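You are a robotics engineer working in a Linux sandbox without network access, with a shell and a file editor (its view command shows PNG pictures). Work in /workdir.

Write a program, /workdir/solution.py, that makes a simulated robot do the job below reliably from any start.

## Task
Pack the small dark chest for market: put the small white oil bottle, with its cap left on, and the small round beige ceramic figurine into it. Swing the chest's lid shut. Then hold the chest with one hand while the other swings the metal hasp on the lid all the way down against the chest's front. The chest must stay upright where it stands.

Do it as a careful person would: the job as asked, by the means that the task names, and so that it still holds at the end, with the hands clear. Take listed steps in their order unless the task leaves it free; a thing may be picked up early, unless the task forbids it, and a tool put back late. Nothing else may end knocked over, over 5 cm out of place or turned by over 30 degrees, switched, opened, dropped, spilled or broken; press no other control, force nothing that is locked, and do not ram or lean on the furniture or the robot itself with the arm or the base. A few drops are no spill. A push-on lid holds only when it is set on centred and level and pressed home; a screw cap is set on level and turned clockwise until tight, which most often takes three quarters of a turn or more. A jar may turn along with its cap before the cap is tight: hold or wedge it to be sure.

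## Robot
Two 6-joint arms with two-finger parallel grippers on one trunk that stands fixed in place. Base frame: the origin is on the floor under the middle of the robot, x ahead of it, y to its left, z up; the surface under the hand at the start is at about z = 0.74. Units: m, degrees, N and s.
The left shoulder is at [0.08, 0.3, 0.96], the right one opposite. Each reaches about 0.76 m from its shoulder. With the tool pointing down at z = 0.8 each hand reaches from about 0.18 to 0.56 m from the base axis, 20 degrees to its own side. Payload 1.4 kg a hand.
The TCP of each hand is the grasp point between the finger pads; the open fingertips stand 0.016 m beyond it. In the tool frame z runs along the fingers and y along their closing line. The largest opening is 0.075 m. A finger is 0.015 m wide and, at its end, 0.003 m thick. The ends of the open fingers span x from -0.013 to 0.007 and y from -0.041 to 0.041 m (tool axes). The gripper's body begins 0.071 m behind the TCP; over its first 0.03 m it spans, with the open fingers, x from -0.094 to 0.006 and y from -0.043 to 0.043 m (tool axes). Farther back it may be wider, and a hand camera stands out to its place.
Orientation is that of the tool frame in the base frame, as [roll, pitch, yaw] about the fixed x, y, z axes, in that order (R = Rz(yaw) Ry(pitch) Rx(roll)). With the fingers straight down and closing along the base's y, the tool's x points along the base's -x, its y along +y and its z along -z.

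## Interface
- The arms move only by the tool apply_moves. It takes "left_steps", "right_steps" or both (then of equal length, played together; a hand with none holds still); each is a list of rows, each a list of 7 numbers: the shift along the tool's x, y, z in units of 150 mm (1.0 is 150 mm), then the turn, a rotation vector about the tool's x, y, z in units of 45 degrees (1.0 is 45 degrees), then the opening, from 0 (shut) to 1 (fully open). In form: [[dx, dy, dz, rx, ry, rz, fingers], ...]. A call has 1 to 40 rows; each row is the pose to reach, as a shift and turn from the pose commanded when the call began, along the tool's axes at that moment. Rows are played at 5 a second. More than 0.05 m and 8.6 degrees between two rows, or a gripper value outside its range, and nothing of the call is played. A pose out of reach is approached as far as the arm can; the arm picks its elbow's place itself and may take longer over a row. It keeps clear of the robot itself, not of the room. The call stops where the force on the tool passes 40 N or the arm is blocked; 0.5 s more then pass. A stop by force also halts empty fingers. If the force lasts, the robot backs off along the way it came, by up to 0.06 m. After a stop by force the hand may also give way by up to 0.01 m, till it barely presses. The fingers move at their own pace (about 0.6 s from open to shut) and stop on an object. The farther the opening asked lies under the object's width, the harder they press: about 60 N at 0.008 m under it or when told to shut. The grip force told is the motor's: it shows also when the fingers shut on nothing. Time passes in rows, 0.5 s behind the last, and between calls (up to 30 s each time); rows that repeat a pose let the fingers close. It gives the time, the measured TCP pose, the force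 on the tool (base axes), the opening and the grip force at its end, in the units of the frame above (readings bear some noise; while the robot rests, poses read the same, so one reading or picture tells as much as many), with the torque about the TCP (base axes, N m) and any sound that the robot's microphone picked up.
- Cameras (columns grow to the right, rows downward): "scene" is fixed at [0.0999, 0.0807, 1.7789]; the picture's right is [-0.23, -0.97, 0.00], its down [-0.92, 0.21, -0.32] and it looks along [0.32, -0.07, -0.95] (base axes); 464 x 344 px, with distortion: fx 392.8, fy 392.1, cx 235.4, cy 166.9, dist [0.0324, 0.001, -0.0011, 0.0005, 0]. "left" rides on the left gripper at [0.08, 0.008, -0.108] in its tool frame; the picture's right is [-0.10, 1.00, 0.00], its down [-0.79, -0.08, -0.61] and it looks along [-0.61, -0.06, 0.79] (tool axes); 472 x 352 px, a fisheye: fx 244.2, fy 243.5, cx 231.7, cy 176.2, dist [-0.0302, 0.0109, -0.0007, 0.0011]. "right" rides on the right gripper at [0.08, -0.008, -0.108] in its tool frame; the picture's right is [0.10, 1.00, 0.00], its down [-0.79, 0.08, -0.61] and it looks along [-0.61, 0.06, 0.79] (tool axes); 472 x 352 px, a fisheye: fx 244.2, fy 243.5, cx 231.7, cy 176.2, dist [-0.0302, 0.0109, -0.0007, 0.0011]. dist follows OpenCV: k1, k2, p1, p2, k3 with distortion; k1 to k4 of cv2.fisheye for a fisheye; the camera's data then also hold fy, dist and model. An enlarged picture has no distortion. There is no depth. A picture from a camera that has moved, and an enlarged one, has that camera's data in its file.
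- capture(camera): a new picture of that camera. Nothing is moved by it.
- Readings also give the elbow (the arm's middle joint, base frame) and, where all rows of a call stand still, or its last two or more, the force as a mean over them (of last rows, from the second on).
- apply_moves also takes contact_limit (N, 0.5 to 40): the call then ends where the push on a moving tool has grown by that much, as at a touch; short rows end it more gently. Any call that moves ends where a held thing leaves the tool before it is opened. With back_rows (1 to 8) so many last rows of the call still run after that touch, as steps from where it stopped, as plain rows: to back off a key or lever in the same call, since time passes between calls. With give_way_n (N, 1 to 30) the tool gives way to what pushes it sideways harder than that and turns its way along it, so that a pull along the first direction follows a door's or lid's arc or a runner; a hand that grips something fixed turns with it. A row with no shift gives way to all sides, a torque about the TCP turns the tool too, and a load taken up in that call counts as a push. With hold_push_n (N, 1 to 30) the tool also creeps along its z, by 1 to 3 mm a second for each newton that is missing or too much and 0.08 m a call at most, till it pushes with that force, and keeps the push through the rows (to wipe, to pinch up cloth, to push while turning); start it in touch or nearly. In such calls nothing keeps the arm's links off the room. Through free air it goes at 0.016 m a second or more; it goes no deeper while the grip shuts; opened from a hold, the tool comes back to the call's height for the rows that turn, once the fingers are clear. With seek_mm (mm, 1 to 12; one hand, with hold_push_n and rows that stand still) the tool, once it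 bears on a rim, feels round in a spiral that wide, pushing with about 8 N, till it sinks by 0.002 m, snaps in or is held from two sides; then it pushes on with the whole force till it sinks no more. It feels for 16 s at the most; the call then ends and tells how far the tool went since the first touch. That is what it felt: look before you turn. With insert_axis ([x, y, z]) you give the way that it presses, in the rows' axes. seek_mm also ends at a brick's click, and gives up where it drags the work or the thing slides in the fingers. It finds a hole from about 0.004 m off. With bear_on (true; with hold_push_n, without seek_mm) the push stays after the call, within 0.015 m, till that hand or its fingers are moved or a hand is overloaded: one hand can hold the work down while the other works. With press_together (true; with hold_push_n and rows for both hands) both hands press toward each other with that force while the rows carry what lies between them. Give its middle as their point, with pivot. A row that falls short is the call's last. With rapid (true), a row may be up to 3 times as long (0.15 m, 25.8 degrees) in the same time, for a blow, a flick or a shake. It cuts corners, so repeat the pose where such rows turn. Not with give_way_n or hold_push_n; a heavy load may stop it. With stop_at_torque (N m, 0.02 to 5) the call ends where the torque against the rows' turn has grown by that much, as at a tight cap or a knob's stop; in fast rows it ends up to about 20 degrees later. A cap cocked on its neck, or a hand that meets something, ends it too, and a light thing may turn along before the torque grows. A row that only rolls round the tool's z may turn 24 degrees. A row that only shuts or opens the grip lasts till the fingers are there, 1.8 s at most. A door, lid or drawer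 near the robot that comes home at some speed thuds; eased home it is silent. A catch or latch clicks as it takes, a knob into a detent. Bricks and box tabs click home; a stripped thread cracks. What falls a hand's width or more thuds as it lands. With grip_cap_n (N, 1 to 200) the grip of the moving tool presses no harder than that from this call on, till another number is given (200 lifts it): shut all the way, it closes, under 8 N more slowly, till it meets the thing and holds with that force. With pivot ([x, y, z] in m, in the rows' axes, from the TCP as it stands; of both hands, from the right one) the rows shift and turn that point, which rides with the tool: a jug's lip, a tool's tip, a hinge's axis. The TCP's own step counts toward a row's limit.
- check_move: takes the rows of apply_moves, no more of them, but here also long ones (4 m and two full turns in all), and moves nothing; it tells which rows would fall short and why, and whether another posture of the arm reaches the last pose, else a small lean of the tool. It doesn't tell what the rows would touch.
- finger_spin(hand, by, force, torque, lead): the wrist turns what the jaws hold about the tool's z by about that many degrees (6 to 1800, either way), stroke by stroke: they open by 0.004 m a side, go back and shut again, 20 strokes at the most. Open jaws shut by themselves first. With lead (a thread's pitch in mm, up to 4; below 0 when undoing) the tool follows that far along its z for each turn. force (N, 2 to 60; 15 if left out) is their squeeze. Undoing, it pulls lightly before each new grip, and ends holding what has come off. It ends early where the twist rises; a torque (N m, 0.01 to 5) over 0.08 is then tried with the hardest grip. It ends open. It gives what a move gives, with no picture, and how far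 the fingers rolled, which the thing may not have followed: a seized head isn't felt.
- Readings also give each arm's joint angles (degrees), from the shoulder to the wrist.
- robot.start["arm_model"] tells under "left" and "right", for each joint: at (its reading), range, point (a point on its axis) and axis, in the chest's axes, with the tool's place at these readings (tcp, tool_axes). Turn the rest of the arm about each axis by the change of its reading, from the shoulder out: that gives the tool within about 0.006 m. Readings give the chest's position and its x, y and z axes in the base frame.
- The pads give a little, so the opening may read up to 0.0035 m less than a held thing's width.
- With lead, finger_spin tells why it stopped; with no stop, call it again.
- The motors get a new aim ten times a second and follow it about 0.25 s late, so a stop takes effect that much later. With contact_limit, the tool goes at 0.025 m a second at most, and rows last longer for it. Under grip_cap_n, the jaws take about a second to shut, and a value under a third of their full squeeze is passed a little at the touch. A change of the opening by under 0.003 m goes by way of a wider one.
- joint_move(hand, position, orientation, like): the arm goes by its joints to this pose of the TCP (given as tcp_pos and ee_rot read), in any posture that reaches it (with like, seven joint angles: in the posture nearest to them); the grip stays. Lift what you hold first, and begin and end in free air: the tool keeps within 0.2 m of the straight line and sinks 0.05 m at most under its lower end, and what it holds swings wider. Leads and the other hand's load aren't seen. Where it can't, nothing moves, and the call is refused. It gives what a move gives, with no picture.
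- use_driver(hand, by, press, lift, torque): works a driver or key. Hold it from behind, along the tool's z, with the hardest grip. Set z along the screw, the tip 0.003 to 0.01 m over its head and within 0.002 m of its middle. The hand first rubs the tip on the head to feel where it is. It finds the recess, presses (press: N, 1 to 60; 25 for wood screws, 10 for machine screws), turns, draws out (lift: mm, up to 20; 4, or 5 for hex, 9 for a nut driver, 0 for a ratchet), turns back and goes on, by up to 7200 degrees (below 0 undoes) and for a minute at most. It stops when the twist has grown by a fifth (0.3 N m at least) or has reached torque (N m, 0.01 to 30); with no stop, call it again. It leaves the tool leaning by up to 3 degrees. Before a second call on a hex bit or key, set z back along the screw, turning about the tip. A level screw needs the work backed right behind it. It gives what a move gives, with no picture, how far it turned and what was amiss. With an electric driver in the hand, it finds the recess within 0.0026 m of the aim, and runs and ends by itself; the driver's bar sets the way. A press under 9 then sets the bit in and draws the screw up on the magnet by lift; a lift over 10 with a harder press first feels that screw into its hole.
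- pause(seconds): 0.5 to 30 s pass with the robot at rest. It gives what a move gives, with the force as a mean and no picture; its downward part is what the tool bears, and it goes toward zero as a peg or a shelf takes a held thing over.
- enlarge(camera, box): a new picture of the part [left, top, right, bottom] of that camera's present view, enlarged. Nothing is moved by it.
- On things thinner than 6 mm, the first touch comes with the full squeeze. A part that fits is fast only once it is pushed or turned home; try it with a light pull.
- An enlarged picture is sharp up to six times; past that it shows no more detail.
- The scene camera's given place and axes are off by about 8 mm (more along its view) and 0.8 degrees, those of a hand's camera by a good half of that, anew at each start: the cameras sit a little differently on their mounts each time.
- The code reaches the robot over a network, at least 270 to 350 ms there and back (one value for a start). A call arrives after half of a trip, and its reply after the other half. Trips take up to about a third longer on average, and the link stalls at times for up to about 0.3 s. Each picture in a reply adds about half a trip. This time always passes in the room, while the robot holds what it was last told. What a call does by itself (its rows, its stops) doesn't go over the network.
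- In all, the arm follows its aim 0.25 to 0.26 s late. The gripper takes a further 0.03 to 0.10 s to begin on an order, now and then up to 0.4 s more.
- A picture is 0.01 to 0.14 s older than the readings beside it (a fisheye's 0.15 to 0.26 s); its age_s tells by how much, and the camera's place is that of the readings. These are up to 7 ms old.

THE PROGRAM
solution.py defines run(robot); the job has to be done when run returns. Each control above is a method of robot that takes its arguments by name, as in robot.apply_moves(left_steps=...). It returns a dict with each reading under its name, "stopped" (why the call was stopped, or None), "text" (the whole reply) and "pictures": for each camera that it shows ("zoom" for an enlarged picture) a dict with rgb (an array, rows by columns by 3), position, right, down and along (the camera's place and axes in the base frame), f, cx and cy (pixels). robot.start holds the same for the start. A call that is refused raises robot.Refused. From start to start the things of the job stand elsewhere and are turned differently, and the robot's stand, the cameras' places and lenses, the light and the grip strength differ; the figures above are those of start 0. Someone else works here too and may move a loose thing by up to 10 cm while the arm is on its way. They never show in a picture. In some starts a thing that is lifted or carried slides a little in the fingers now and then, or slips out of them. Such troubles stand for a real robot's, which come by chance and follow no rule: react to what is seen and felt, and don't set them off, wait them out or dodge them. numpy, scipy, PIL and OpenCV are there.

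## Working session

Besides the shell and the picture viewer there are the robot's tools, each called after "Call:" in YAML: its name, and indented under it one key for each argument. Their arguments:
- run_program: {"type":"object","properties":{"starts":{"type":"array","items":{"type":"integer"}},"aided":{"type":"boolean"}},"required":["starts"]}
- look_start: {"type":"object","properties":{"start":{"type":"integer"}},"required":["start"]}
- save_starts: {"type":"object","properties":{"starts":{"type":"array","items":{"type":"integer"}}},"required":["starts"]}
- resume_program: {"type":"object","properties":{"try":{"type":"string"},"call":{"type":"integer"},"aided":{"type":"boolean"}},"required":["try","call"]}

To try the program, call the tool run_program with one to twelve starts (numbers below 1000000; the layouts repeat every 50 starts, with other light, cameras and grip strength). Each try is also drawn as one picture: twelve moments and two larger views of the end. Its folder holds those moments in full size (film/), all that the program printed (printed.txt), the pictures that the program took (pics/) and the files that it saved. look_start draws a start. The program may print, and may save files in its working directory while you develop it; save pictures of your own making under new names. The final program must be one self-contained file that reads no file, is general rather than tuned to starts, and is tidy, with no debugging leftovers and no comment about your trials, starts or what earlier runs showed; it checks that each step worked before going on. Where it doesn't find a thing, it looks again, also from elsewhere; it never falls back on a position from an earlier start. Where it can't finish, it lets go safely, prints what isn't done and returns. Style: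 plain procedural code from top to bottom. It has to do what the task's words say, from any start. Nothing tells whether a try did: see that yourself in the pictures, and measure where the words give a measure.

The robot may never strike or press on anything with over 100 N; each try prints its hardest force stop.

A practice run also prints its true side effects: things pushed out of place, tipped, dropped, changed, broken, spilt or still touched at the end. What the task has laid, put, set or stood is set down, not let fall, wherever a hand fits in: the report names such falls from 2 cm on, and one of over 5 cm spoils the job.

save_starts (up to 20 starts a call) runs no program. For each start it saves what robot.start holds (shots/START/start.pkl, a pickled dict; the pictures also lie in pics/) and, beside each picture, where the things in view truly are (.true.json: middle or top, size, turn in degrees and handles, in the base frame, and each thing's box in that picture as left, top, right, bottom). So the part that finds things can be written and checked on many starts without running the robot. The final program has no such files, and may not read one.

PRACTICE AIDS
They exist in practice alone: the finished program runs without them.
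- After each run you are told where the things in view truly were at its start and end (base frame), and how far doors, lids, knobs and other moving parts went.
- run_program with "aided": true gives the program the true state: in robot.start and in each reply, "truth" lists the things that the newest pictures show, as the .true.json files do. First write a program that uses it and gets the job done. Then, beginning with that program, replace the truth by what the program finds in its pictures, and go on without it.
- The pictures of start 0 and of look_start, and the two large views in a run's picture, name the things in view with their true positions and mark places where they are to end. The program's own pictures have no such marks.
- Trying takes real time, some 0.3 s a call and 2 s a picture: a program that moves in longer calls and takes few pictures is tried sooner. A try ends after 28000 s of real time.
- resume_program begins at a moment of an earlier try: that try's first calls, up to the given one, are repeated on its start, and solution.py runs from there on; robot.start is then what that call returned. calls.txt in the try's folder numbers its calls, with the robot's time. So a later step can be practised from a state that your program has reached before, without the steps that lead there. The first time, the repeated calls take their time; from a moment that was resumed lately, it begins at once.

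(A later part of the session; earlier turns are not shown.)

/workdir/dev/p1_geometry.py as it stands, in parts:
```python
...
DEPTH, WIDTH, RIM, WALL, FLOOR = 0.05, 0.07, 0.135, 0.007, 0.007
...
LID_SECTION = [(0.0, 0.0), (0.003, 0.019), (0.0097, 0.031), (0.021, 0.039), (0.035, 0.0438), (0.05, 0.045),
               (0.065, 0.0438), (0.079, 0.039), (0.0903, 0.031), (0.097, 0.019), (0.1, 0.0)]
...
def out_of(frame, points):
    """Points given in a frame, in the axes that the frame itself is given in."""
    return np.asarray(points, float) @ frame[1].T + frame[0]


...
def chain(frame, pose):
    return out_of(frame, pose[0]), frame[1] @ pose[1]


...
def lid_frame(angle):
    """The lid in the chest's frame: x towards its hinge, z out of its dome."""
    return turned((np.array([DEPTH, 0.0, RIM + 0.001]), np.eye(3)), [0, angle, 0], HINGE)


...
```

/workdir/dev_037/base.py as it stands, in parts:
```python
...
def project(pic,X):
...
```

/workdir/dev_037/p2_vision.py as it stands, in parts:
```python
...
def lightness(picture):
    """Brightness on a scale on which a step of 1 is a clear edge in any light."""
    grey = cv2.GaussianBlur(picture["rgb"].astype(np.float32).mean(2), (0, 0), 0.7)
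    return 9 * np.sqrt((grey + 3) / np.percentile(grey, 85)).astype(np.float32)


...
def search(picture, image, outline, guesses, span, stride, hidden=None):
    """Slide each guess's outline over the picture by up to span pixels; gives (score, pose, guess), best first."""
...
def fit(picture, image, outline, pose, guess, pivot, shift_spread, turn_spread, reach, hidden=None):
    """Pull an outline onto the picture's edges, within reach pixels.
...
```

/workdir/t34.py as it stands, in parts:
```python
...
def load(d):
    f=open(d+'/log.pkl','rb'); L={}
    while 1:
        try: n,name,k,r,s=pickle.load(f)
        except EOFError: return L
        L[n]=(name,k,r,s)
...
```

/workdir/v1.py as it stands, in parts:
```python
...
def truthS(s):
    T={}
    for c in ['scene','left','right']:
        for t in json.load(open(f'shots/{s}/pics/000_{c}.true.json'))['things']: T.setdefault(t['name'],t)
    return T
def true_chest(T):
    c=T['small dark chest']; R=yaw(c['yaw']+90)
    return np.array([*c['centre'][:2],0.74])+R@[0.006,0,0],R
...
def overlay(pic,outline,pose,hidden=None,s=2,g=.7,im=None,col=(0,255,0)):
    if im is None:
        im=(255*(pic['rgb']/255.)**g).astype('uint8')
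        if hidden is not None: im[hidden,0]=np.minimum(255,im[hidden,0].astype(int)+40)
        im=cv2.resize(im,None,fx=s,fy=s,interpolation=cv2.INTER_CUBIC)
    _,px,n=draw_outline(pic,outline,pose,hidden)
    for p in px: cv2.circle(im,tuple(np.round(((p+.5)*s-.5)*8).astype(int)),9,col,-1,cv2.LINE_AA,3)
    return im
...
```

View /workdir/runs/042_start125/film.png

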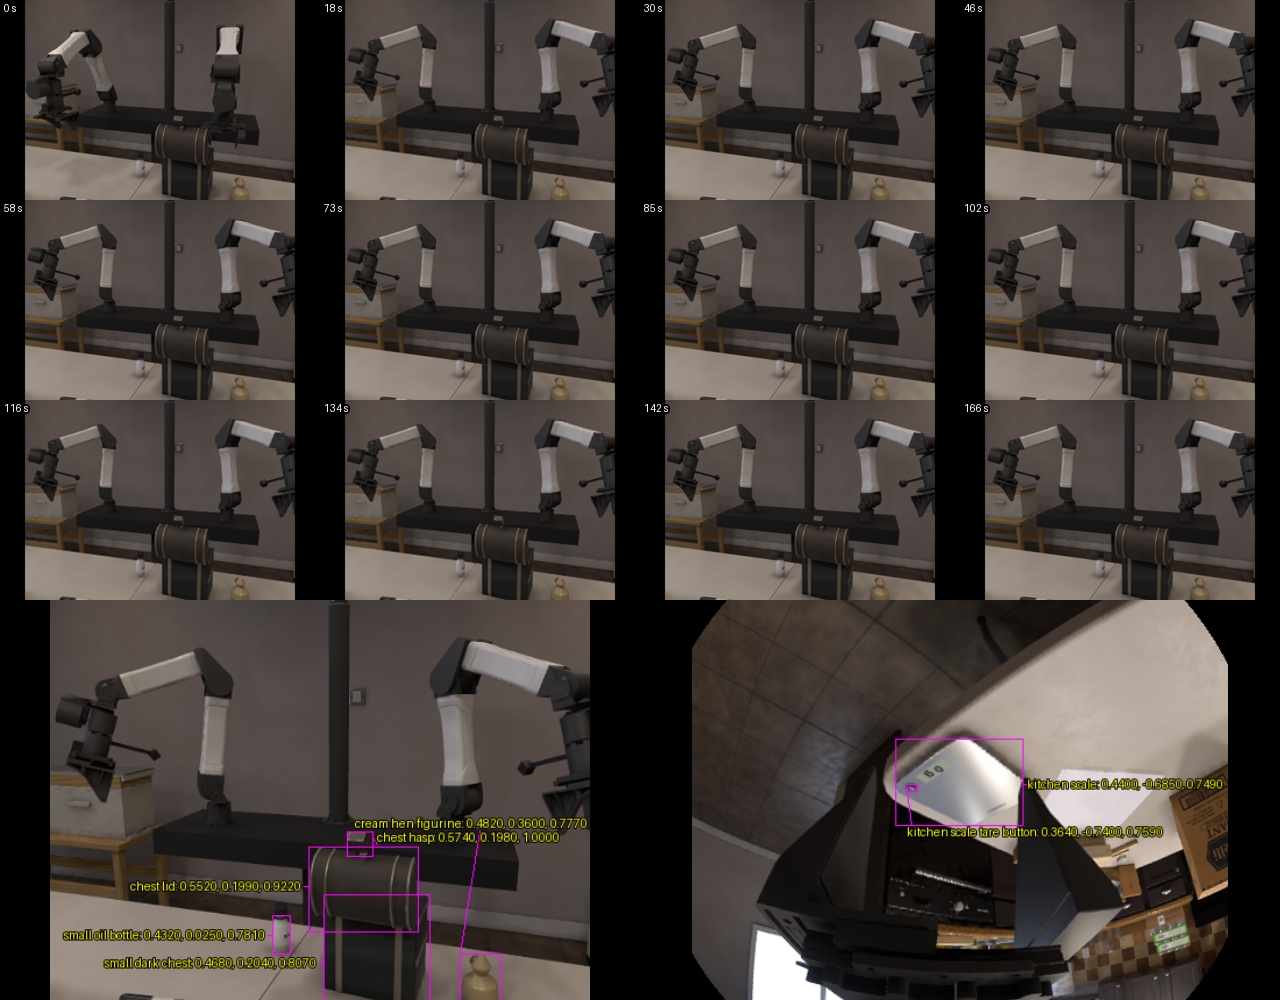

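```bash
cd /workdir && cat v1.py | head -40; cat mont.py; cat runs/042_start125/pics/002_scene.json; python3 mont.py m.png 2 1.5 1 runs/042_start125/pics/002_scene.png runs/042_start125/pics/003_zoom.png runs/042_start125/pics/000_scene.png runs/042_start125/pics/005_zoom.png
```

```text
import pickle,json,glob,time,sys
import numpy as np
np.set_printoptions(suppress=True,linewidth=170)
exec(''.join(open(f).read() for f in sorted(glob.glob('dev/p[0-9]_*.py'))))
NOTES=[]
def note(*a): NOTES.append(a)
def show(*a): pass
def truthS(s):
    T={}
    for c in ['scene','left','right']:
        for t in json.load(open(f'shots/{s}/pics/000_{c}.true.json'))['things']: T.setdefault(t['name'],t)
    return T
def true_chest(T):
    c=T['small dark chest']; R=yaw(c['yaw']+90)
    return np.array([*c['centre'][:2],0.74])+R@[0.006,0,0],R
def pose_of(r,h): return np.array(r[h+'_tcp_pos'],float),Rotation.from_euler('xyz',r[h+'_ee_rot'],degrees=True).as_matrix()
def overlay(pic,outline,pose,hidden=None,s=2,g=.7,im=None,col=(0,255,0)):
    if im is None:
        im=(255*(pic['rgb']/255.)**g).astype('uint8')
        if hidden is not None: im[hidden,0]=np.minimum(255,im[hidden,0].astype(int)+40)
        im=cv2.resize(im,None,fx=s,fy=s,interpolation=cv2.INTER_CUBIC)
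    _,px,n=draw_outline(pic,outline,pose,hidden)
    for p in px: cv2.circle(im,tuple(np.round(((p+.5)*s-.5)*8).astype(int)),9,col,-1,cv2.LINE_AA,3)
    return im
def sheet(ims,out,cols):
    h=max(i.shape[0] for i in ims);w=max(i.shape[1] for i in ims)
    M=np.zeros((h*((len(ims)+cols-1)//cols),w*cols,3),'uint8')
    for k,i in enumerate(ims): M[k//cols*h:k//cols*h+i.shape[0],k%cols*w:k%cols*w+i.shape[1]]=i
    cv2.imwrite(out,M[...,::-1])
import sys
from PIL import Image, ImageDraw
import numpy as np
def mont(files,out,cols=3,scale=1.0,gamma=1.0,label=True):
    ims=[Image.open(f).convert('RGB') for f in files]
    if gamma!=1: ims=[Image.fromarray((255*(np.asarray(i)/255.)**gamma).astype('uint8')) for i in ims]
    ims=[i.resize((int(i.width*scale),int(i.height*scale)),Image.LANCZOS) for i in ims]
    w=max(i.width for i in ims);h=max(i.height for i in ims)
    rows=(len(ims)+cols-1)//cols
    m=Image.new('RGB',(w*cols,h*rows))
    for k,i in enumerate(ims):
        if label: ImageDraw.Draw(i).text((3,3),'/'.join(files[k].split('/')[-3::2]),fill=(255,255,0))
        m.paste(i,((k%cols)*w,(k//cols)*h))
    m.save(out)
if __name__=='__main__':
    mont(sys.argv[5:],sys.argv[1],int(sys.argv[2]),float(sys.argv[3]),float(sys.argv[4]))
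{"position": [1.166, 0.336, 1.1763], "right": [-0.3055, 0.9522, 0.0], "down": [0.1921, 0.0616, -0.9794], "along": [-0.9326, -0.2992, -0.2017], "f": 411.3, "cx": 235.4, "cy": 166.9, "fy": 410.5, "dist": [0.0324, 0.001, -0.0011, 0.0005, 0], "model": "radial", "age_s": 0.045}
```

View /workdir/m.png

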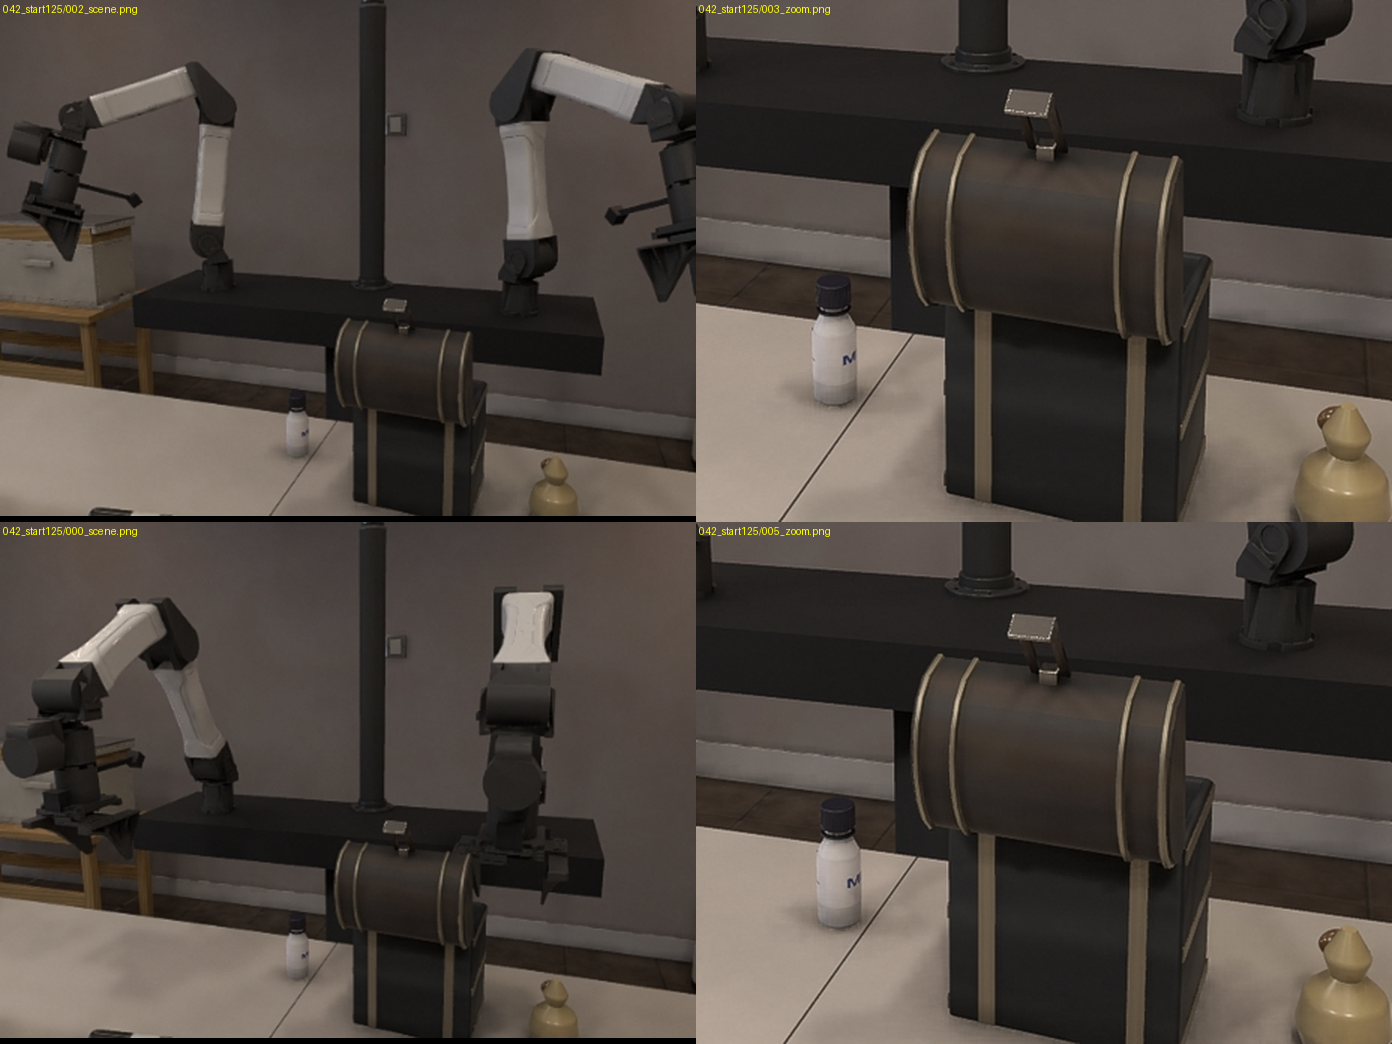

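```bash
cd /workdir && python3 - <<'E'
import json,glob,re
S={}
for f in glob.glob('runs/*/pics/000_scene.json')+glob.glob('shots/*/pics/000_scene.json'):
    m=re.search(r'start(\d+)|shots/(\d+)',f); s=int(m[1] or m[2])
    S[s]=json.load(open(f))
for s in sorted(S): print(s,S[s]['position'],S[s]['along'],S[s]['f'])
E
ls shots | tr '\n' ' '
```

```text
0 [0.0999, 0.0807, 1.7789] [0.3159, -0.0736, -0.9459] 392.8
1 [0.1214, 0.2498, 1.8917] [0.2907, -0.1746, -0.9407] 469.6
2 [0.3207, -0.0636, 1.7896] [0.0474, 0.0649, -0.9968] 375.1
3 [0.0423, 0.1265, 1.735] [0.3859, -0.1646, -0.9077] 368.5
4 [0.1663, 0.0518, 1.7749] [0.2323, -0.0509, -0.9713] 343.2
5 [0.2093, 0.1513, 1.7402] [0.2536, -0.2481, -0.9349] 407.0
6 [0.308, 0.0892, 1.7793] [0.1086, -0.1084, -0.9882] 469.6
7 [0.1004, -0.0464, 1.7399] [0.3793, 0.053, -0.9237] 389.0
8 [0.3254, -0.0234, 1.8689] [0.0545, 0.0569, -0.9969] 469.6
9 [0.0962, -0.0593, 1.7317] [0.4321, 0.0983, -0.8964] 412.3
10 [0.1649, -0.1822, 1.7404] [0.2799, 0.3103, -0.9085] 376.8
11 [0.1649, 0.0494, 1.7979] [0.2984, -0.0496, -0.9532] 469.6
12 [0.2433, -0.1242, 1.7647] [0.1921, 0.1386, -0.9715] 413.1
13 [-0.0158, -0.0769, 2.0866] [0.3986, 0.1628, -0.9025] 469.6
14 [0.1375, -0.0368, 1.7662] [0.2946, 0.0383, -0.9549] 408.5
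15 [0.1809, -0.0396, 1.856] [0.2371, 0.0867, -0.9676] 424.9
16 [0.2057, -0.1019, 1.7712] [0.2396, 0.1443, -0.9601] 404.1
17 [0.1593, -0.0257, 1.7335] [0.4364, 0.0395, -0.8989] 440.8
18 [0.2398, 0.1101, 1.7621] [0.2049, -0.1348, -0.9695] 325.7
19 [0.0592, 0.0349, 1.7396] [0.4088, -0.036, -0.9119] 357.6
20 [0.3111, 0.0174, 1.8501] [0.1747, 0.0768, -0.9816] 401.5
21 [0.1893, -0.0065, 1.7693] [0.2626, 0.0055, -0.9649] 406.6
22 [0.0929, -0.1301, 1.7498] [0.3774, 0.1408, -0.9153] 397.3
23 [0.1639, -0.0778, 1.7582] [0.2752, 0.0839, -0.9577] 386.2
24 [0.135, 0.0422, 1.7539] [0.3984, -0.0567, -0.9154] 400.3
25 [0.5668, -0.193, 1.8058] [-0.1974, 0.3544, -0.914] 469.6
26 [0.067, -0.1745, 1.7825] [0.3197, 0.2839, -0.904] 407.3
27 [0.154, -0.0517, 1.7587] [0.3131, 0.0681, -0.9473] 404.9
28 [0.1257, 0.04, 1.793] [0.2671, -0.034, -0.9631] 374.0
29 [0.0905, 0.1325, 1.9039] [0.3733, -0.0408, -0.9268] 469.6
30 [0.1576, -0.019, 1.7757] [0.3523, 0.0181, -0.9357] 364.6
31 [0.1669, -0.0158, 1.751] [0.4078, 0.0232, -0.9128] 348.5
32 [0.1632, -0.1135, 1.7566] [0.3595, 0.2071, -0.9099] 378.2
33 [0.2523, -0.0176, 1.784] [0.379, 0.0458, -0.9242] 410.3
34 [0.4987, -0.1457, 1.8082] [-0.157, 0.2308, -0.9602] 469.6
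35 [0.3233, -0.047, 1.7728] [0.198, 0.1144, -0.9735] 388.6
36 [0.3249, -0.0519, 1.8393] [-0.015, 0.0769, -0.9969] 385.9
37 [0.1661, 0.0257, 1.7511] [0.433, -0.0355, -0.9007] 382.5
38 [0.1191, 0.0477, 1.7613] [0.3776, -0.0539, -0.9244] 413.8
39 [0.1078, 0.0668, 1.7348] [0.4267, -0.0857, -0.9003] 357.0
51 [0.1308, 0.062, 1.8972] [0.2982, -0.0237, -0.9542] 469.6
52 [0.1656, 0.061, 1.7754] [0.2895, -0.1004, -0.9519] 459.4
53 [0.0251, 0.1014, 1.7264] [0.4204, -0.1338, -0.8974] 370.7
54 [0.0643, -0.1363, 1.7409] [0.29, 0.2219, -0.9309] 387.0
55 [0.23, -0.0672, 1.7594] [0.2499, 0.0889, -0.9642] 390.2
56 [0.0994, -0.0031, 2.0968] [0.2454, 0.0037, -0.9694] 469.6
57 [0.1954, -0.1801, 1.7456] [0.18, 0.1981, -0.9635] 416.9
58 [0.1655, -0.19, 1.8159] [0.2524, 0.2665, -0.9302] 429.4
60 [0.1086, -0.1531, 1.7282] [0.3462, 0.3245, -0.8803] 405.4
62 [0.1602, -0.0462, 1.7545] [0.3817, 0.0561, -0.9226] 400.4
65 [0.2497, 0.364, 1.8235] [0.1066, -0.2616, -0.9593] 398.5
70 [0.1904, -0.0754, 1.818] [0.2777, 0.2199, -0.9352] 380.4
73 [0.087, -0.0057, 1.7358] [0.4139, 0.0055, -0.9103] 401.5
75 [0.6319, 0.0083, 1.8234] [-0.2865, 0.147, -0.9467] 469.6
81 [0.195, 0.0214, 1.7603] [0.3569, -0.0323, -0.9336] 339.6
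84 [0.0568, -0.0463, 1.7654] [0.4497, 0.0639, -0.8909] 411.8
86 [0.0373, -0.2972, 2.1116] [0.2321, 0.3089, -0.9223] 469.6
89 [0.1708, -0.1766, 1.7399] [0.2872, 0.3046, -0.9081] 375.6
106 [0.3089, -0.0266, 1.7831] [0.0983, 0.0284, -0.9947] 398.7
108 [0.1822, -0.1279, 1.8398] [0.2247, 0.1915, -0.9554] 431.1
110 [0.1145, -0.1405, 1.7329] [0.412, 0.2408, -0.8788] 395.5
112 [0.1307, -0.0822, 1.7388] [0.4021, 0.1047, -0.9096] 389.9
125 [1.166, 0.336, 1.1763] [-0.9326, -0.2992, -0.2017] 411.3
126 [0.021, -0.0053, 1.7922] [0.4456, 0.0297, -0.8947] 469.6
136 [0.0447, -0.2156, 2.1356] [0.2262, 0.2412, -0.9437] 469.6
139 [0.2742, 0.0684, 1.7854] [0.1802, -0.0799, -0.9804] 365.8
0 1 10 11 12 13 14 15 16 17 18 19 2 20 21 22 23 24 25 26 27 28 29 3 30 31 32 33 34 35 36 37 38 39 4 5 6 7 8 9 
```

Call:
save_starts:
  starts: [125,175,225,275,325,375,425,475,134,184,234,284,186,236,286,156,206,115,165,215]

```text
shots/125: start.pkl, pics/000_scene.true.json, pics/000_right.true.json, pics/000_left.true.json
shots/175: start.pkl, pics/000_scene.true.json, pics/000_right.true.json, pics/000_left.true.json
shots/225: start.pkl, pics/000_scene.true.json, pics/000_right.true.json, pics/000_left.true.json
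shots/275: start.pkl, pics/000_scene.true.json, pics/000_right.true.json, pics/000_left.true.json
shots/325: start.pkl, pics/000_scene.true.json, pics/000_right.true.json, pics/000_left.true.json
shots/375: start.pkl, pics/000_scene.true.json, pics/000_right.true.json, pics/000_left.true.json
shots/425: start.pkl, pics/000_scene.true.json, pics/000_right.true.json, pics/000_left.true.json
shots/475: start.pkl, pics/000_scene.true.json, pics/000_right.true.json, pics/000_left.true.json
shots/134: start.pkl, pics/000_scene.true.json, pics/000_right.true.json, pics/000_left.true.json
shots/184: start.pkl, pics/000_scene.true.json, pics/000_right.true.json, pics/000_left.true.json
shots/234: start.pkl, pics/000_scene.true.json, pics/000_right.true.json, pics/000_left.true.json
shots/284: start.pkl, pics/000_scene.true.json, pics/000_right.true.json, pics/000_left.true.json
shots/186: start.pkl, pics/000_scene.true.json, pics/000_right.true.json, pics/000_left.true.json
shots/236: start.pkl, pics/000_scene.true.json, pics/000_right.true.json, pics/000_left.true.json
shots/286: start.pkl, pics/000_scene.true.json, pics/000_right.true.json, pics/000_left.true.json
shots/156: start.pkl, pics/000_scene.true.json, pics/000_right.true.json, pics/000_left.true.json
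shots/206: start.pkl, pics/000_scene.true.json, pics/000_right.true.json, pics/000_left.true.json
shots/115: start.pkl, pics/000_scene.true.json, pics/000_right.true.json, pics/000_left.true.json
shots/165: start.pkl, pics/000_scene.true.json, pics/000_right.true.json, pics/000_left.true.json
shots/215: start.pkl, pics/000_scene.true.json, pics/000_right.true.json, pics/000_left.true.json
```

```bash
cd /workdir && cat > cams.py <<'E'
import json,glob,re,sys
S={}
for f in glob.glob('shots/*/pics/000_scene.json'):
    s=int(f.split('/')[1]); S[s]=json.load(open(f))
odd=[s for s in sorted(S) if S[s]['along'][2]>-0.85]
print(len(S),'starts; odd:',len(odd))
for s in (sorted(S) if len(sys.argv)>1 else odd):
    if s>=100: print(s,s%50,S[s]['position'],S[s]['along'],S[s]['f'])
E
python3 cams.py all
```

```text
60 starts; odd: 1
115 15 [0.3743, 0.2579, 1.8577] [0.0093, -0.1667, -0.986] 374.3
125 25 [1.166, 0.336, 1.1763] [-0.9326, -0.2992, -0.2017] 411.3
134 34 [0.2706, -0.1567, 1.8057] [0.1141, 0.2268, -0.9672] 403.9
156 6 [0.2288, 0.2534, 1.7317] [0.2345, -0.3695, -0.8992] 469.6
165 15 [0.2282, -0.1499, 1.8435] [0.1836, 0.2332, -0.9549] 418.1
175 25 [0.6124, -0.0865, 1.8193] [-0.2653, 0.2422, -0.9332] 469.6
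184 34 [0.3695, -0.1011, 1.8258] [0.0577, 0.0904, -0.9942] 449.5
186 36 [0.1311, -0.1267, 1.8066] [0.2924, 0.154, -0.9438] 397.8
206 6 [0.331, -0.0648, 1.7868] [0.0716, 0.0935, -0.993] 459.2
215 15 [0.2909, 0.3837, 1.8202] [0.0754, -0.2774, -0.9578] 387.0
225 25 [0.5683, -0.1769, 1.8095] [-0.2008, 0.3389, -0.9191] 469.6
234 34 [0.1085, 0.0507, 1.7833] [0.4031, -0.0596, -0.9132] 466.2
236 36 [0.083, -0.119, 1.7931] [0.2894, 0.2347, -0.928] 385.7
275 25 [0.5569, -0.0999, 1.8305] [-0.1975, 0.2627, -0.9444] 469.6
284 34 [0.1031, -0.087, 1.7763] [0.3819, 0.1297, -0.9151] 394.2
286 36 [0.1254, 0.0919, 1.8129] [0.2674, -0.0772, -0.9605] 469.6
325 25 [0.1294, -0.1493, 1.7966] [0.3697, 0.2551, -0.8934] 397.4
375 25 [0.5767, -0.0591, 1.832] [-0.2296, 0.2167, -0.9488] 469.6
425 25 [0.6001, 0.0064, 1.8322] [-0.2569, 0.1488, -0.9549] 469.6
475 25 [0.5972, 0.3115, 1.791] [-0.2611, -0.1914, -0.9461] 469.6
```

Call:
save_starts:
  starts: [525,575,625,675,725,775,825,875,925,975,1025,1075,1125,1175,1225,1275,1325,1375,1425,1475]

```text
shots/525: start.pkl, pics/000_scene.true.json, pics/000_right.true.json, pics/000_left.true.json
shots/575: start.pkl, pics/000_scene.true.json, pics/000_right.true.json, pics/000_left.true.json
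shots/625: start.pkl, pics/000_scene.true.json, pics/000_right.true.json, pics/000_left.true.json
shots/675: start.pkl, pics/000_scene.true.json, pics/000_right.true.json, pics/000_left.true.json
shots/725: start.pkl, pics/000_scene.true.json, pics/000_right.true.json, pics/000_left.true.json
shots/775: start.pkl, pics/000_scene.true.json, pics/000_right.true.json, pics/000_left.true.json
shots/825: start.pkl, pics/000_scene.true.json, pics/000_right.true.json, pics/000_left.true.json
shots/875: start.pkl, pics/000_scene.true.json, pics/000_right.true.json, pics/000_left.true.json
shots/925: start.pkl, pics/000_scene.true.json, pics/000_right.true.json, pics/000_left.true.json
shots/975: start.pkl, pics/000_scene.true.json, pics/000_right.true.json, pics/000_left.true.json
shots/1025: start.pkl, pics/000_scene.true.json, pics/000_right.true.json, pics/000_left.true.json
shots/1075: start.pkl, pics/000_scene.true.json, pics/000_right.true.json, pics/000_left.true.json
shots/1125: start.pkl, pics/000_scene.true.json, pics/000_right.true.json, pics/000_left.true.json
shots/1175: start.pkl, pics/000_scene.true.json, pics/000_right.true.json, pics/000_left.true.json
shots/1225: start.pkl, pics/000_scene.true.json, pics/000_right.true.json, pics/000_left.true.json
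shots/1275: start.pkl, pics/000_scene.true.json, pics/000_right.true.json, pics/000_left.true.json
shots/1325: start.pkl, pics/000_scene.true.json, pics/000_right.true.json, pics/000_left.true.json
shots/1375: start.pkl, pics/000_scene.true.json, pics/000_right.true.json, pics/000_left.true.json
shots/1425: start.pkl, pics/000_scene.true.json, pics/000_right.true.json, pics/000_left.true.json
shots/1475: start.pkl, pics/000_scene.true.json, pics/000_right.true.json, pics/000_left.true.json
```

Call:
save_starts:
  starts: [501,551,506,556,508,558,511,561,513,563,526,576,529,579,534,584,536,586,520,570]

```text
shots/501: start.pkl, pics/000_scene.true.json, pics/000_right.true.json, pics/000_left.true.json
shots/551: start.pkl, pics/000_scene.true.json, pics/000_right.true.json, pics/000_left.true.json
shots/506: start.pkl, pics/000_scene.true.json, pics/000_right.true.json, pics/000_left.true.json
shots/556: start.pkl, pics/000_scene.true.json, pics/000_right.true.json, pics/000_left.true.json
shots/508: start.pkl, pics/000_scene.true.json, pics/000_right.true.json, pics/000_left.true.json
shots/558: start.pkl, pics/000_scene.true.json, pics/000_right.true.json, pics/000_left.true.json
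shots/511: start.pkl, pics/000_scene.true.json, pics/000_right.true.json, pics/000_left.true.json
shots/561: start.pkl, pics/000_scene.true.json, pics/000_right.true.json, pics/000_left.true.json
shots/513: start.pkl, pics/000_scene.true.json, pics/000_right.true.json, pics/000_left.true.json
shots/563: start.pkl, pics/000_scene.true.json, pics/000_right.true.json, pics/000_left.true.json
shots/526: start.pkl, pics/000_scene.true.json, pics/000_right.true.json, pics/000_left.true.json
shots/576: start.pkl, pics/000_scene.true.json, pics/000_right.true.json, pics/000_left.true.json
shots/529: start.pkl, pics/000_scene.true.json, pics/000_right.true.json, pics/000_left.true.json
shots/579: start.pkl, pics/000_scene.true.json, pics/000_right.true.json, pics/000_left.true.json
shots/534: start.pkl, pics/000_scene.true.json, pics/000_right.true.json, pics/000_left.true.json
shots/584: start.pkl, pics/000_scene.true.json, pics/000_right.true.json, pics/000_left.true.json
shots/536: start.pkl, pics/000_scene.true.json, pics/000_right.true.json, pics/000_left.true.json
shots/586: start.pkl, pics/000_scene.true.json, pics/000_right.true.json, pics/000_left.true.json
shots/520: start.pkl, pics/000_scene.true.json, pics/000_right.true.json, pics/000_left.true.json
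shots/570: start.pkl, pics/000_scene.true.json, pics/000_right.true.json, pics/000_left.true.json
```

Call:
save_starts:
  starts: [600,602,603,604,605,607,609,610,612,614,616,617,618,619,621,622,623,624,627,628]

```text
shots/600: start.pkl, pics/000_scene.true.json, pics/000_right.true.json, pics/000_left.true.json
shots/602: start.pkl, pics/000_scene.true.json, pics/000_right.true.json, pics/000_left.true.json
shots/603: start.pkl, pics/000_scene.true.json, pics/000_right.true.json, pics/000_left.true.json
shots/604: start.pkl, pics/000_scene.true.json, pics/000_right.true.json, pics/000_left.true.json
shots/605: start.pkl, pics/000_scene.true.json, pics/000_right.true.json, pics/000_left.true.json
shots/607: start.pkl, pics/000_scene.true.json, pics/000_right.true.json, pics/000_left.true.json
shots/609: start.pkl, pics/000_scene.true.json, pics/000_right.true.json, pics/000_left.true.json
shots/610: start.pkl, pics/000_scene.true.json, pics/000_right.true.json, pics/000_left.true.json
shots/612: start.pkl, pics/000_scene.true.json, pics/000_right.true.json, pics/000_left.true.json
shots/614: start.pkl, pics/000_scene.true.json, pics/000_right.true.json, pics/000_left.true.json
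shots/616: start.pkl, pics/000_scene.true.json, pics/000_right.true.json, pics/000_left.true.json
shots/617: start.pkl, pics/000_scene.true.json, pics/000_right.true.json, pics/000_left.true.json
shots/618: start.pkl, pics/000_scene.true.json, pics/000_right.true.json, pics/000_left.true.json
shots/619: start.pkl, pics/000_scene.true.json, pics/000_right.true.json, pics/000_left.true.json
shots/621: start.pkl, pics/000_scene.true.json, pics/000_right.true.json, pics/000_left.true.json
shots/622: start.pkl, pics/000_scene.true.json, pics/000_right.true.json, pics/000_left.true.json
shots/623: start.pkl, pics/000_scene.true.json, pics/000_right.true.json, pics/000_left.true.json
shots/624: start.pkl, pics/000_scene.true.json, pics/000_right.true.json, pics/000_left.true.json
shots/627: start.pkl, pics/000_scene.true.json, pics/000_right.true.json, pics/000_left.true.json
shots/628: start.pkl, pics/000_scene.true.json, pics/000_right.true.json, pics/000_left.true.json
```

```bash
cd /workdir && python3 cams.py; python3 cams.py all | awk '$1>=500' | awk '{print $1,$3,$4,$5,$8}' | tr -d '[],' | paste - - - | cut -c1-150
```

```text
120 starts; odd: 4
125 25 [1.166, 0.336, 1.1763] [-0.9326, -0.2992, -0.2017] 411.3
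575 25 [0.9832, 0.2873, 1.5659] [-0.7104, -0.1182, -0.6938] 469.6
1025 25 [0.775, 0.6827, 1.4193] [-0.4757, -0.6554, -0.5866] 400.2
1475 25 [0.5705, -0.5082, 1.6242] [-0.2128, 0.7002, -0.6815] 469.6
501 0.2603 -0.0265 1.9062 -0.987	506 0.3014 0.0637 1.7815 -0.9889	508 0.2859 -0.127 1.8509 -0.9835
511 -0.094 -0.0962 2.0811 -0.9101	513 0.254 0.0055 1.7959 -0.9731	520 0.2467 -0.0416 1.8382 -0.9619
525 0.575 -0.0352 1.8352 -0.9539	526 0.01 0.0092 1.7904 -0.8906	529 0.29 0.3064 1.9325 -0.9748
534 0.285 -0.1297 1.814 -0.9746	536 0.0237 -0.1221 1.7734 -0.8985	551 0.0288 0.1312 1.8702 -0.9086
556 0.1798 0.0523 1.758 -0.9595	558 0.2426 -0.0183 1.8628 -0.9875	561 0.2638 -0.0561 1.8133 -0.989
563 0.3612 0.0511 1.8111 -0.9995	570 0.0961 -0.0595 1.7936 -0.8882	575 0.9832 0.2873 1.5659 -0.6938
576 0.0299 0.0557 1.7958 -0.9043	579 0.0918 0.0756 1.9001 -0.93	584 0.1781 -0.1799 1.782 -0.9317
586 0.121 0.0537 1.8154 -0.959	600 0.0813 -0.0563 1.7743 -0.9143	602 0.1062 0.01 1.7623 -0.9396
603 0.1708 0.1878 1.7552 -0.958	604 0.0838 -0.0215 1.758 -0.9291	605 0.1404 0.0751 1.7327 -0.8954
607 0.0438 0.0222 1.7187 -0.877	609 0.1175 -0.0354 1.7418 -0.9087	610 0.2451 0.0419 1.7794 -0.9778
612 0.1442 -0.0952 1.7416 -0.919	614 0.1164 0.0613 1.7598 -0.9437	616 0.1555 0.0105 1.7671 -0.952
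617 0.2667 0.0581 1.7631 -0.9665	618 0.1835 0.0264 1.7549 -0.9402	619 0.0237 0.0312 1.7269 -0.8588
621 0.3048 -0.0548 1.7838 -0.9973	622 0.0877 -0.0058 1.7582 -0.921	623 0.1715 -0.0713 1.7621 -0.961
624 0.2382 0.0113 1.7869 -0.9617	625 0.1363 -0.1521 1.7971 -0.8951	627 0.1966 -0.1231 1.7572 -0.9648
628 0.0997 -0.1143 1.7794 -0.9503	675 0.6114 -0.0447 1.8255 -0.9424	725 0.5704 -0.1486 1.8165 -0.9277
775 0.5709 -0.2037 1.8008 -0.9091	825 0.6222 -0.07 1.8174 -0.9338	875 0.5664 0.2619 1.8135 -0.9658
925 0.5682 0.0235 1.8407 -0.9657	975 0.5576 -0.0074 1.841 -0.9627	1025 0.775 0.6827 1.4193 -0.5866
1075 0.7813 0.2944 2.1171 -0.9386	1125 0.5879 -0.0744 1.8267 -0.9427	1175 0.6169 -0.0769 1.8187 -0.934
1225 0.6317 -0.1585 1.798 -0.9076	1275 0.6251 -0.0604 1.8196 -0.9352	1325 0.5875 -0.0776 1.8266 -0.9421
1375 0.57 0.2611 1.8128 -0.965	1425 0.568 0.3193 1.7954 -0.9542	1475 0.5705 -0.5082 1.6242 -0.6815
```

Call:
save_starts:
  starts: [1525,1575,1625,1675,1725,1775,1825,1875,1925,1975,2025,2075,2125,2175,2225,2275,2325,2375,2425,2475]

```text
shots/1525: start.pkl, pics/000_scene.true.json, pics/000_right.true.json, pics/000_left.true.json
shots/1575: start.pkl, pics/000_scene.true.json, pics/000_right.true.json, pics/000_left.true.json
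shots/1625: start.pkl, pics/000_scene.true.json, pics/000_right.true.json, pics/000_left.true.json
shots/1675: start.pkl, pics/000_scene.true.json, pics/000_right.true.json, pics/000_left.true.json
shots/1725: start.pkl, pics/000_scene.true.json, pics/000_right.true.json, pics/000_left.true.json
shots/1775: start.pkl, pics/000_scene.true.json, pics/000_right.true.json, pics/000_left.true.json
shots/1825: start.pkl, pics/000_scene.true.json, pics/000_right.true.json, pics/000_left.true.json
shots/1875: start.pkl, pics/000_scene.true.json, pics/000_right.true.json, pics/000_left.true.json
shots/1925: start.pkl, pics/000_scene.true.json, pics/000_right.true.json, pics/000_left.true.json
shots/1975: start.pkl, pics/000_scene.true.json, pics/000_right.true.json, pics/000_left.true.json
shots/2025: start.pkl, pics/000_scene.true.json, pics/000_right.true.json, pics/000_left.true.json
shots/2075: start.pkl, pics/000_scene.true.json, pics/000_right.true.json, pics/000_left.true.json
shots/2125: start.pkl, pics/000_scene.true.json, pics/000_right.true.json, pics/000_left.true.json
shots/2175: start.pkl, pics/000_scene.true.json, pics/000_right.true.json, pics/000_left.true.json
shots/2225: start.pkl, pics/000_scene.true.json, pics/000_right.true.json, pics/000_left.true.json
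shots/2275: start.pkl, pics/000_scene.true.json, pics/000_right.true.json, pics/000_left.true.json
shots/2325: start.pkl, pics/000_scene.true.json, pics/000_right.true.json, pics/000_left.true.json
shots/2375: start.pkl, pics/000_scene.true.json, pics/000_right.true.json, pics/000_left.true.json
shots/2425: start.pkl, pics/000_scene.true.json, pics/000_right.true.json, pics/000_left.true.json
shots/2475: start.pkl, pics/000_scene.true.json, pics/000_right.true.json, pics/000_left.true.json
```

Call:
save_starts:
  starts: [2525,2575,2625,2675,2725,2775,2825,2875,2925,2975,3025,3075,3125,3175,3225,3275,3325,3375,3425,3475]

```text
shots/2525: start.pkl, pics/000_scene.true.json, pics/000_right.true.json, pics/000_left.true.json
shots/2575: start.pkl, pics/000_scene.true.json, pics/000_right.true.json, pics/000_left.true.json
shots/2625: start.pkl, pics/000_scene.true.json, pics/000_right.true.json, pics/000_left.true.json
shots/2675: start.pkl, pics/000_scene.true.json, pics/000_right.true.json, pics/000_left.true.json
shots/2725: start.pkl, pics/000_scene.true.json, pics/000_right.true.json, pics/000_left.true.json
shots/2775: start.pkl, pics/000_scene.true.json, pics/000_right.true.json, pics/000_left.true.json
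shots/2825: start.pkl, pics/000_scene.true.json, pics/000_right.true.json, pics/000_left.true.json
shots/2875: start.pkl, pics/000_scene.true.json, pics/000_right.true.json, pics/000_left.true.json
shots/2925: start.pkl, pics/000_scene.true.json, pics/000_right.true.json, pics/000_left.true.json
shots/2975: start.pkl, pics/000_scene.true.json, pics/000_right.true.json, pics/000_left.true.json
shots/3025: start.pkl, pics/000_scene.true.json, pics/000_right.true.json, pics/000_left.true.json
shots/3075: start.pkl, pics/000_scene.true.json, pics/000_right.true.json, pics/000_left.true.json
shots/3125: start.pkl, pics/000_scene.true.json, pics/000_right.true.json, pics/000_left.true.json
shots/3175: start.pkl, pics/000_scene.true.json, pics/000_right.true.json, pics/000_left.true.json
shots/3225: start.pkl, pics/000_scene.true.json, pics/000_right.true.json, pics/000_left.true.json
shots/3275: start.pkl, pics/000_scene.true.json, pics/000_right.true.json, pics/000_left.true.json
shots/3325: start.pkl, pics/000_scene.true.json, pics/000_right.true.json, pics/000_left.true.json
shots/3375: start.pkl, pics/000_scene.true.json, pics/000_right.true.json, pics/000_left.true.json
shots/3425: start.pkl, pics/000_scene.true.json, pics/000_right.true.json, pics/000_left.true.json
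shots/3475: start.pkl, pics/000_scene.true.json, pics/000_right.true.json, pics/000_left.true.json
```

```bash
cd /workdir && python3 cams.py; python3 mont.py m.png 3 1 1 $(python3 cams.py | tail -n +2 | awk '{print "shots/"$1"/pics/000_scene.png"}' | head -12)
```

```text
160 starts; odd: 10
125 25 [1.166, 0.336, 1.1763] [-0.9326, -0.2992, -0.2017] 411.3
575 25 [0.9832, 0.2873, 1.5659] [-0.7104, -0.1182, -0.6938] 469.6
1025 25 [0.775, 0.6827, 1.4193] [-0.4757, -0.6554, -0.5866] 400.2
1475 25 [0.5705, -0.5082, 1.6242] [-0.2128, 0.7002, -0.6815] 469.6
1675 25 [0.8769, 0.5143, 1.5235] [-0.6027, -0.4144, -0.6819] 442.2
2025 25 [0.2871, -0.7404, 1.9078] [0.0987, 0.7007, -0.7066] 469.6
2475 25 [0.7248, -0.3076, 1.7033] [-0.3739, 0.4699, -0.7996] 469.6
2525 25 [0.7078, -0.4233, 1.6399] [-0.3609, 0.5991, -0.7147] 469.6
2975 25 [0.9951, 0.158, 1.5931] [-0.7102, 0.0176, -0.7038] 469.6
3325 25 [0.8952, 0.937, 1.6341] [-0.44, -0.6727, -0.5949] 469.6
```

View /workdir/m.png

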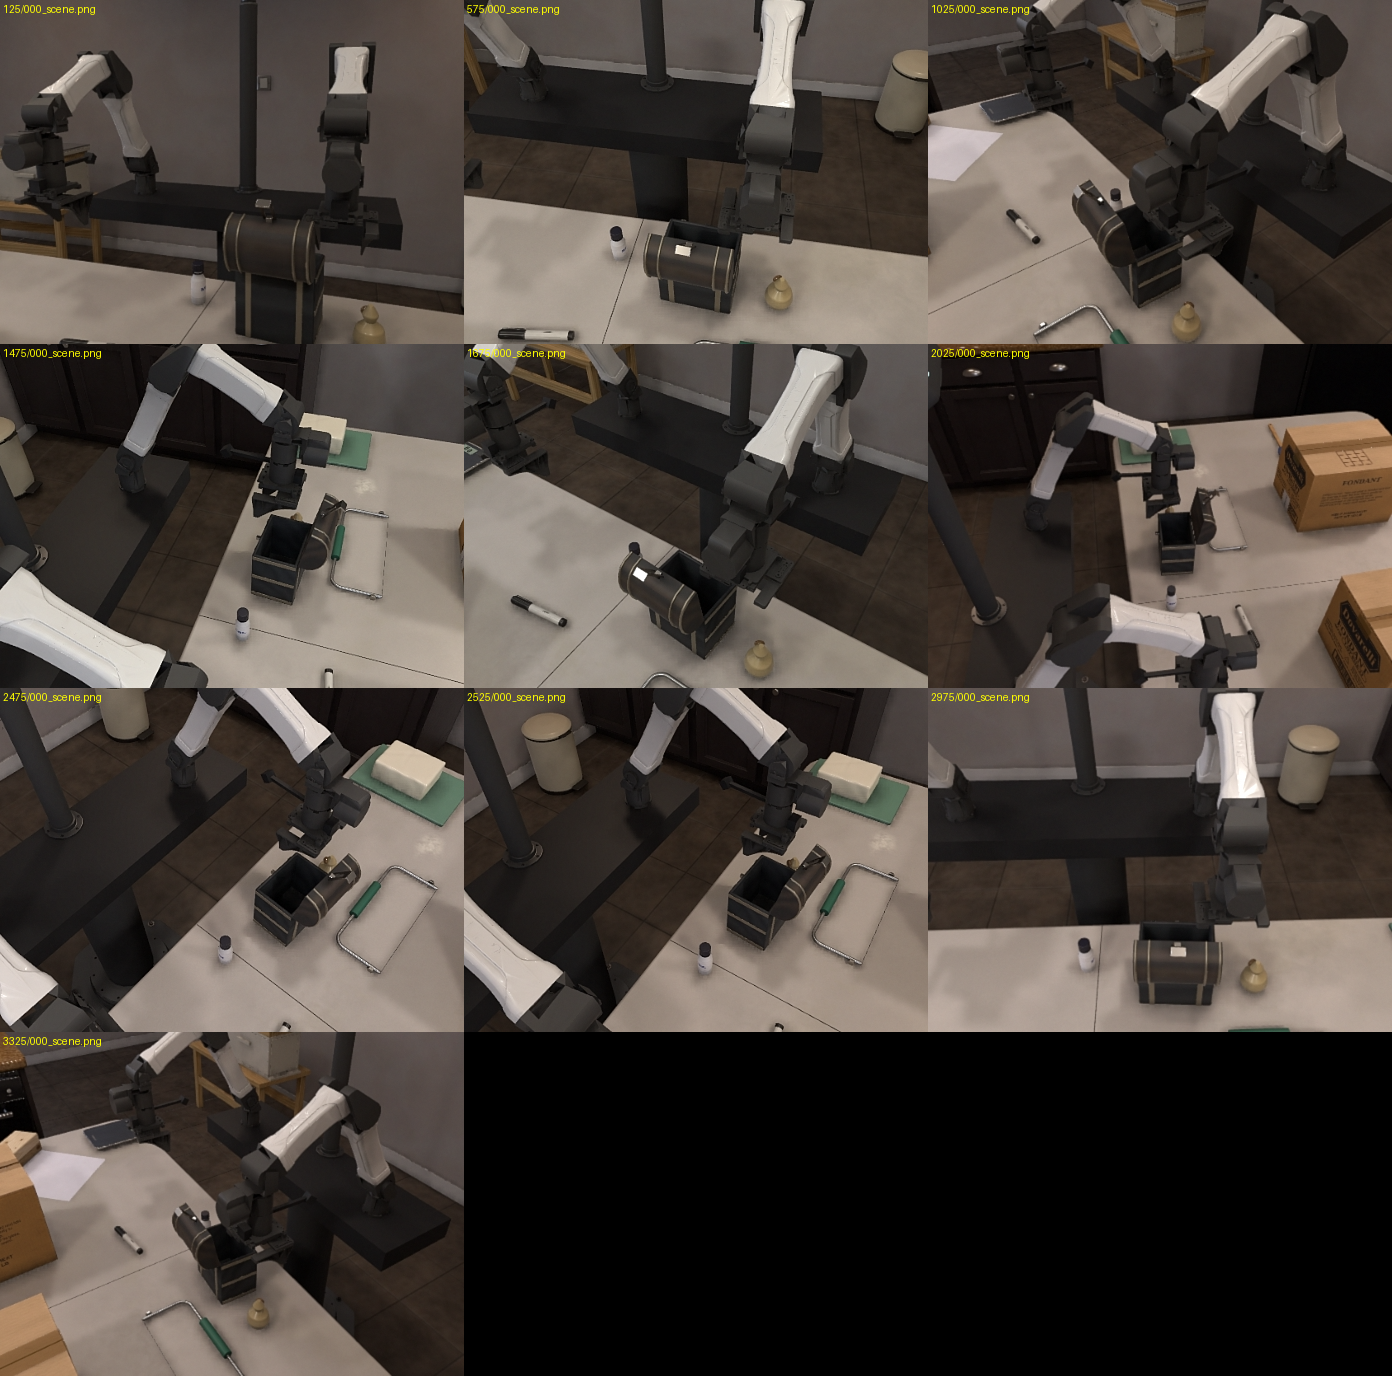

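```bash
cd /workdir && cp -r dev dev_042 && cat ed.py && cat build.py && python3 - <<'E'
from v1 import *
import pickle
L=[]
f=open('runs/042_start125/log.pkl','rb')
while True:
    try: L.append(pickle.load(f))
    except EOFError: break
pic=L[3][3]['pictures']['zoom']
T=truthS(125); C=true_chest(T)
pose,share,hits=fit(pic,lightness(pic),partial(chest_outline,lid=100),C,C,C[0],(0.02,0.02,0.015),(0.8,0.8,10),8)
print(pose[0],share)
im=overlay(pic,partial(chest_outline,lid=100),pose,s=3)
for y in (-0.069,-0.045,0.045,0.069):
    P=out_of(chain(pose,lid_frame(100)),[(-a,y,u) for a,u in LID_SECTION])
    for p in project(pic,P): cv2.circle(im,tuple(np.round(((p+.5)*3-.5)).astype(int)),2,(255,0,0),-1)
for y in (-0.0508,-0.0402,0.0402,0.0508):
    P=out_of(pose,[(DEPTH+.001,y,z) for z in np.arange(0.004,0.13,0.01)])
    for p in project(pic,P): cv2.circle(im,tuple(np.round(((p+.5)*3-.5)).astype(int)),2,(0,128,255),-1)
cv2.imwrite('m.png',im[150:,350:1100,::-1])
E
```

```text
def sub(f,a,b):
    f='/workdir/dev/'+f if '/' not in f else f
    s=open(f).read(); assert s.count(a)==1,(f,a,s.count(a)); open(f,'w').write(s.replace(a,b))
import glob,sys
src=''.join(open(f).read() for f in sorted(glob.glob('/workdir/dev/p[0-9]_*.py')))
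if sys.argv[1:]==['final']: src=''.join(l for l in src.splitlines(True) if not l.rstrip().endswith('# DEV'))
else: src+=open('/workdir/dev/tail.py').read()
compile(src,'solution.py','exec'); open('/workdir/solution.py','w').write(src); print(len(src.splitlines()),'lines')
[0.49558879 0.20583476 0.73958926] 0.43951264
```

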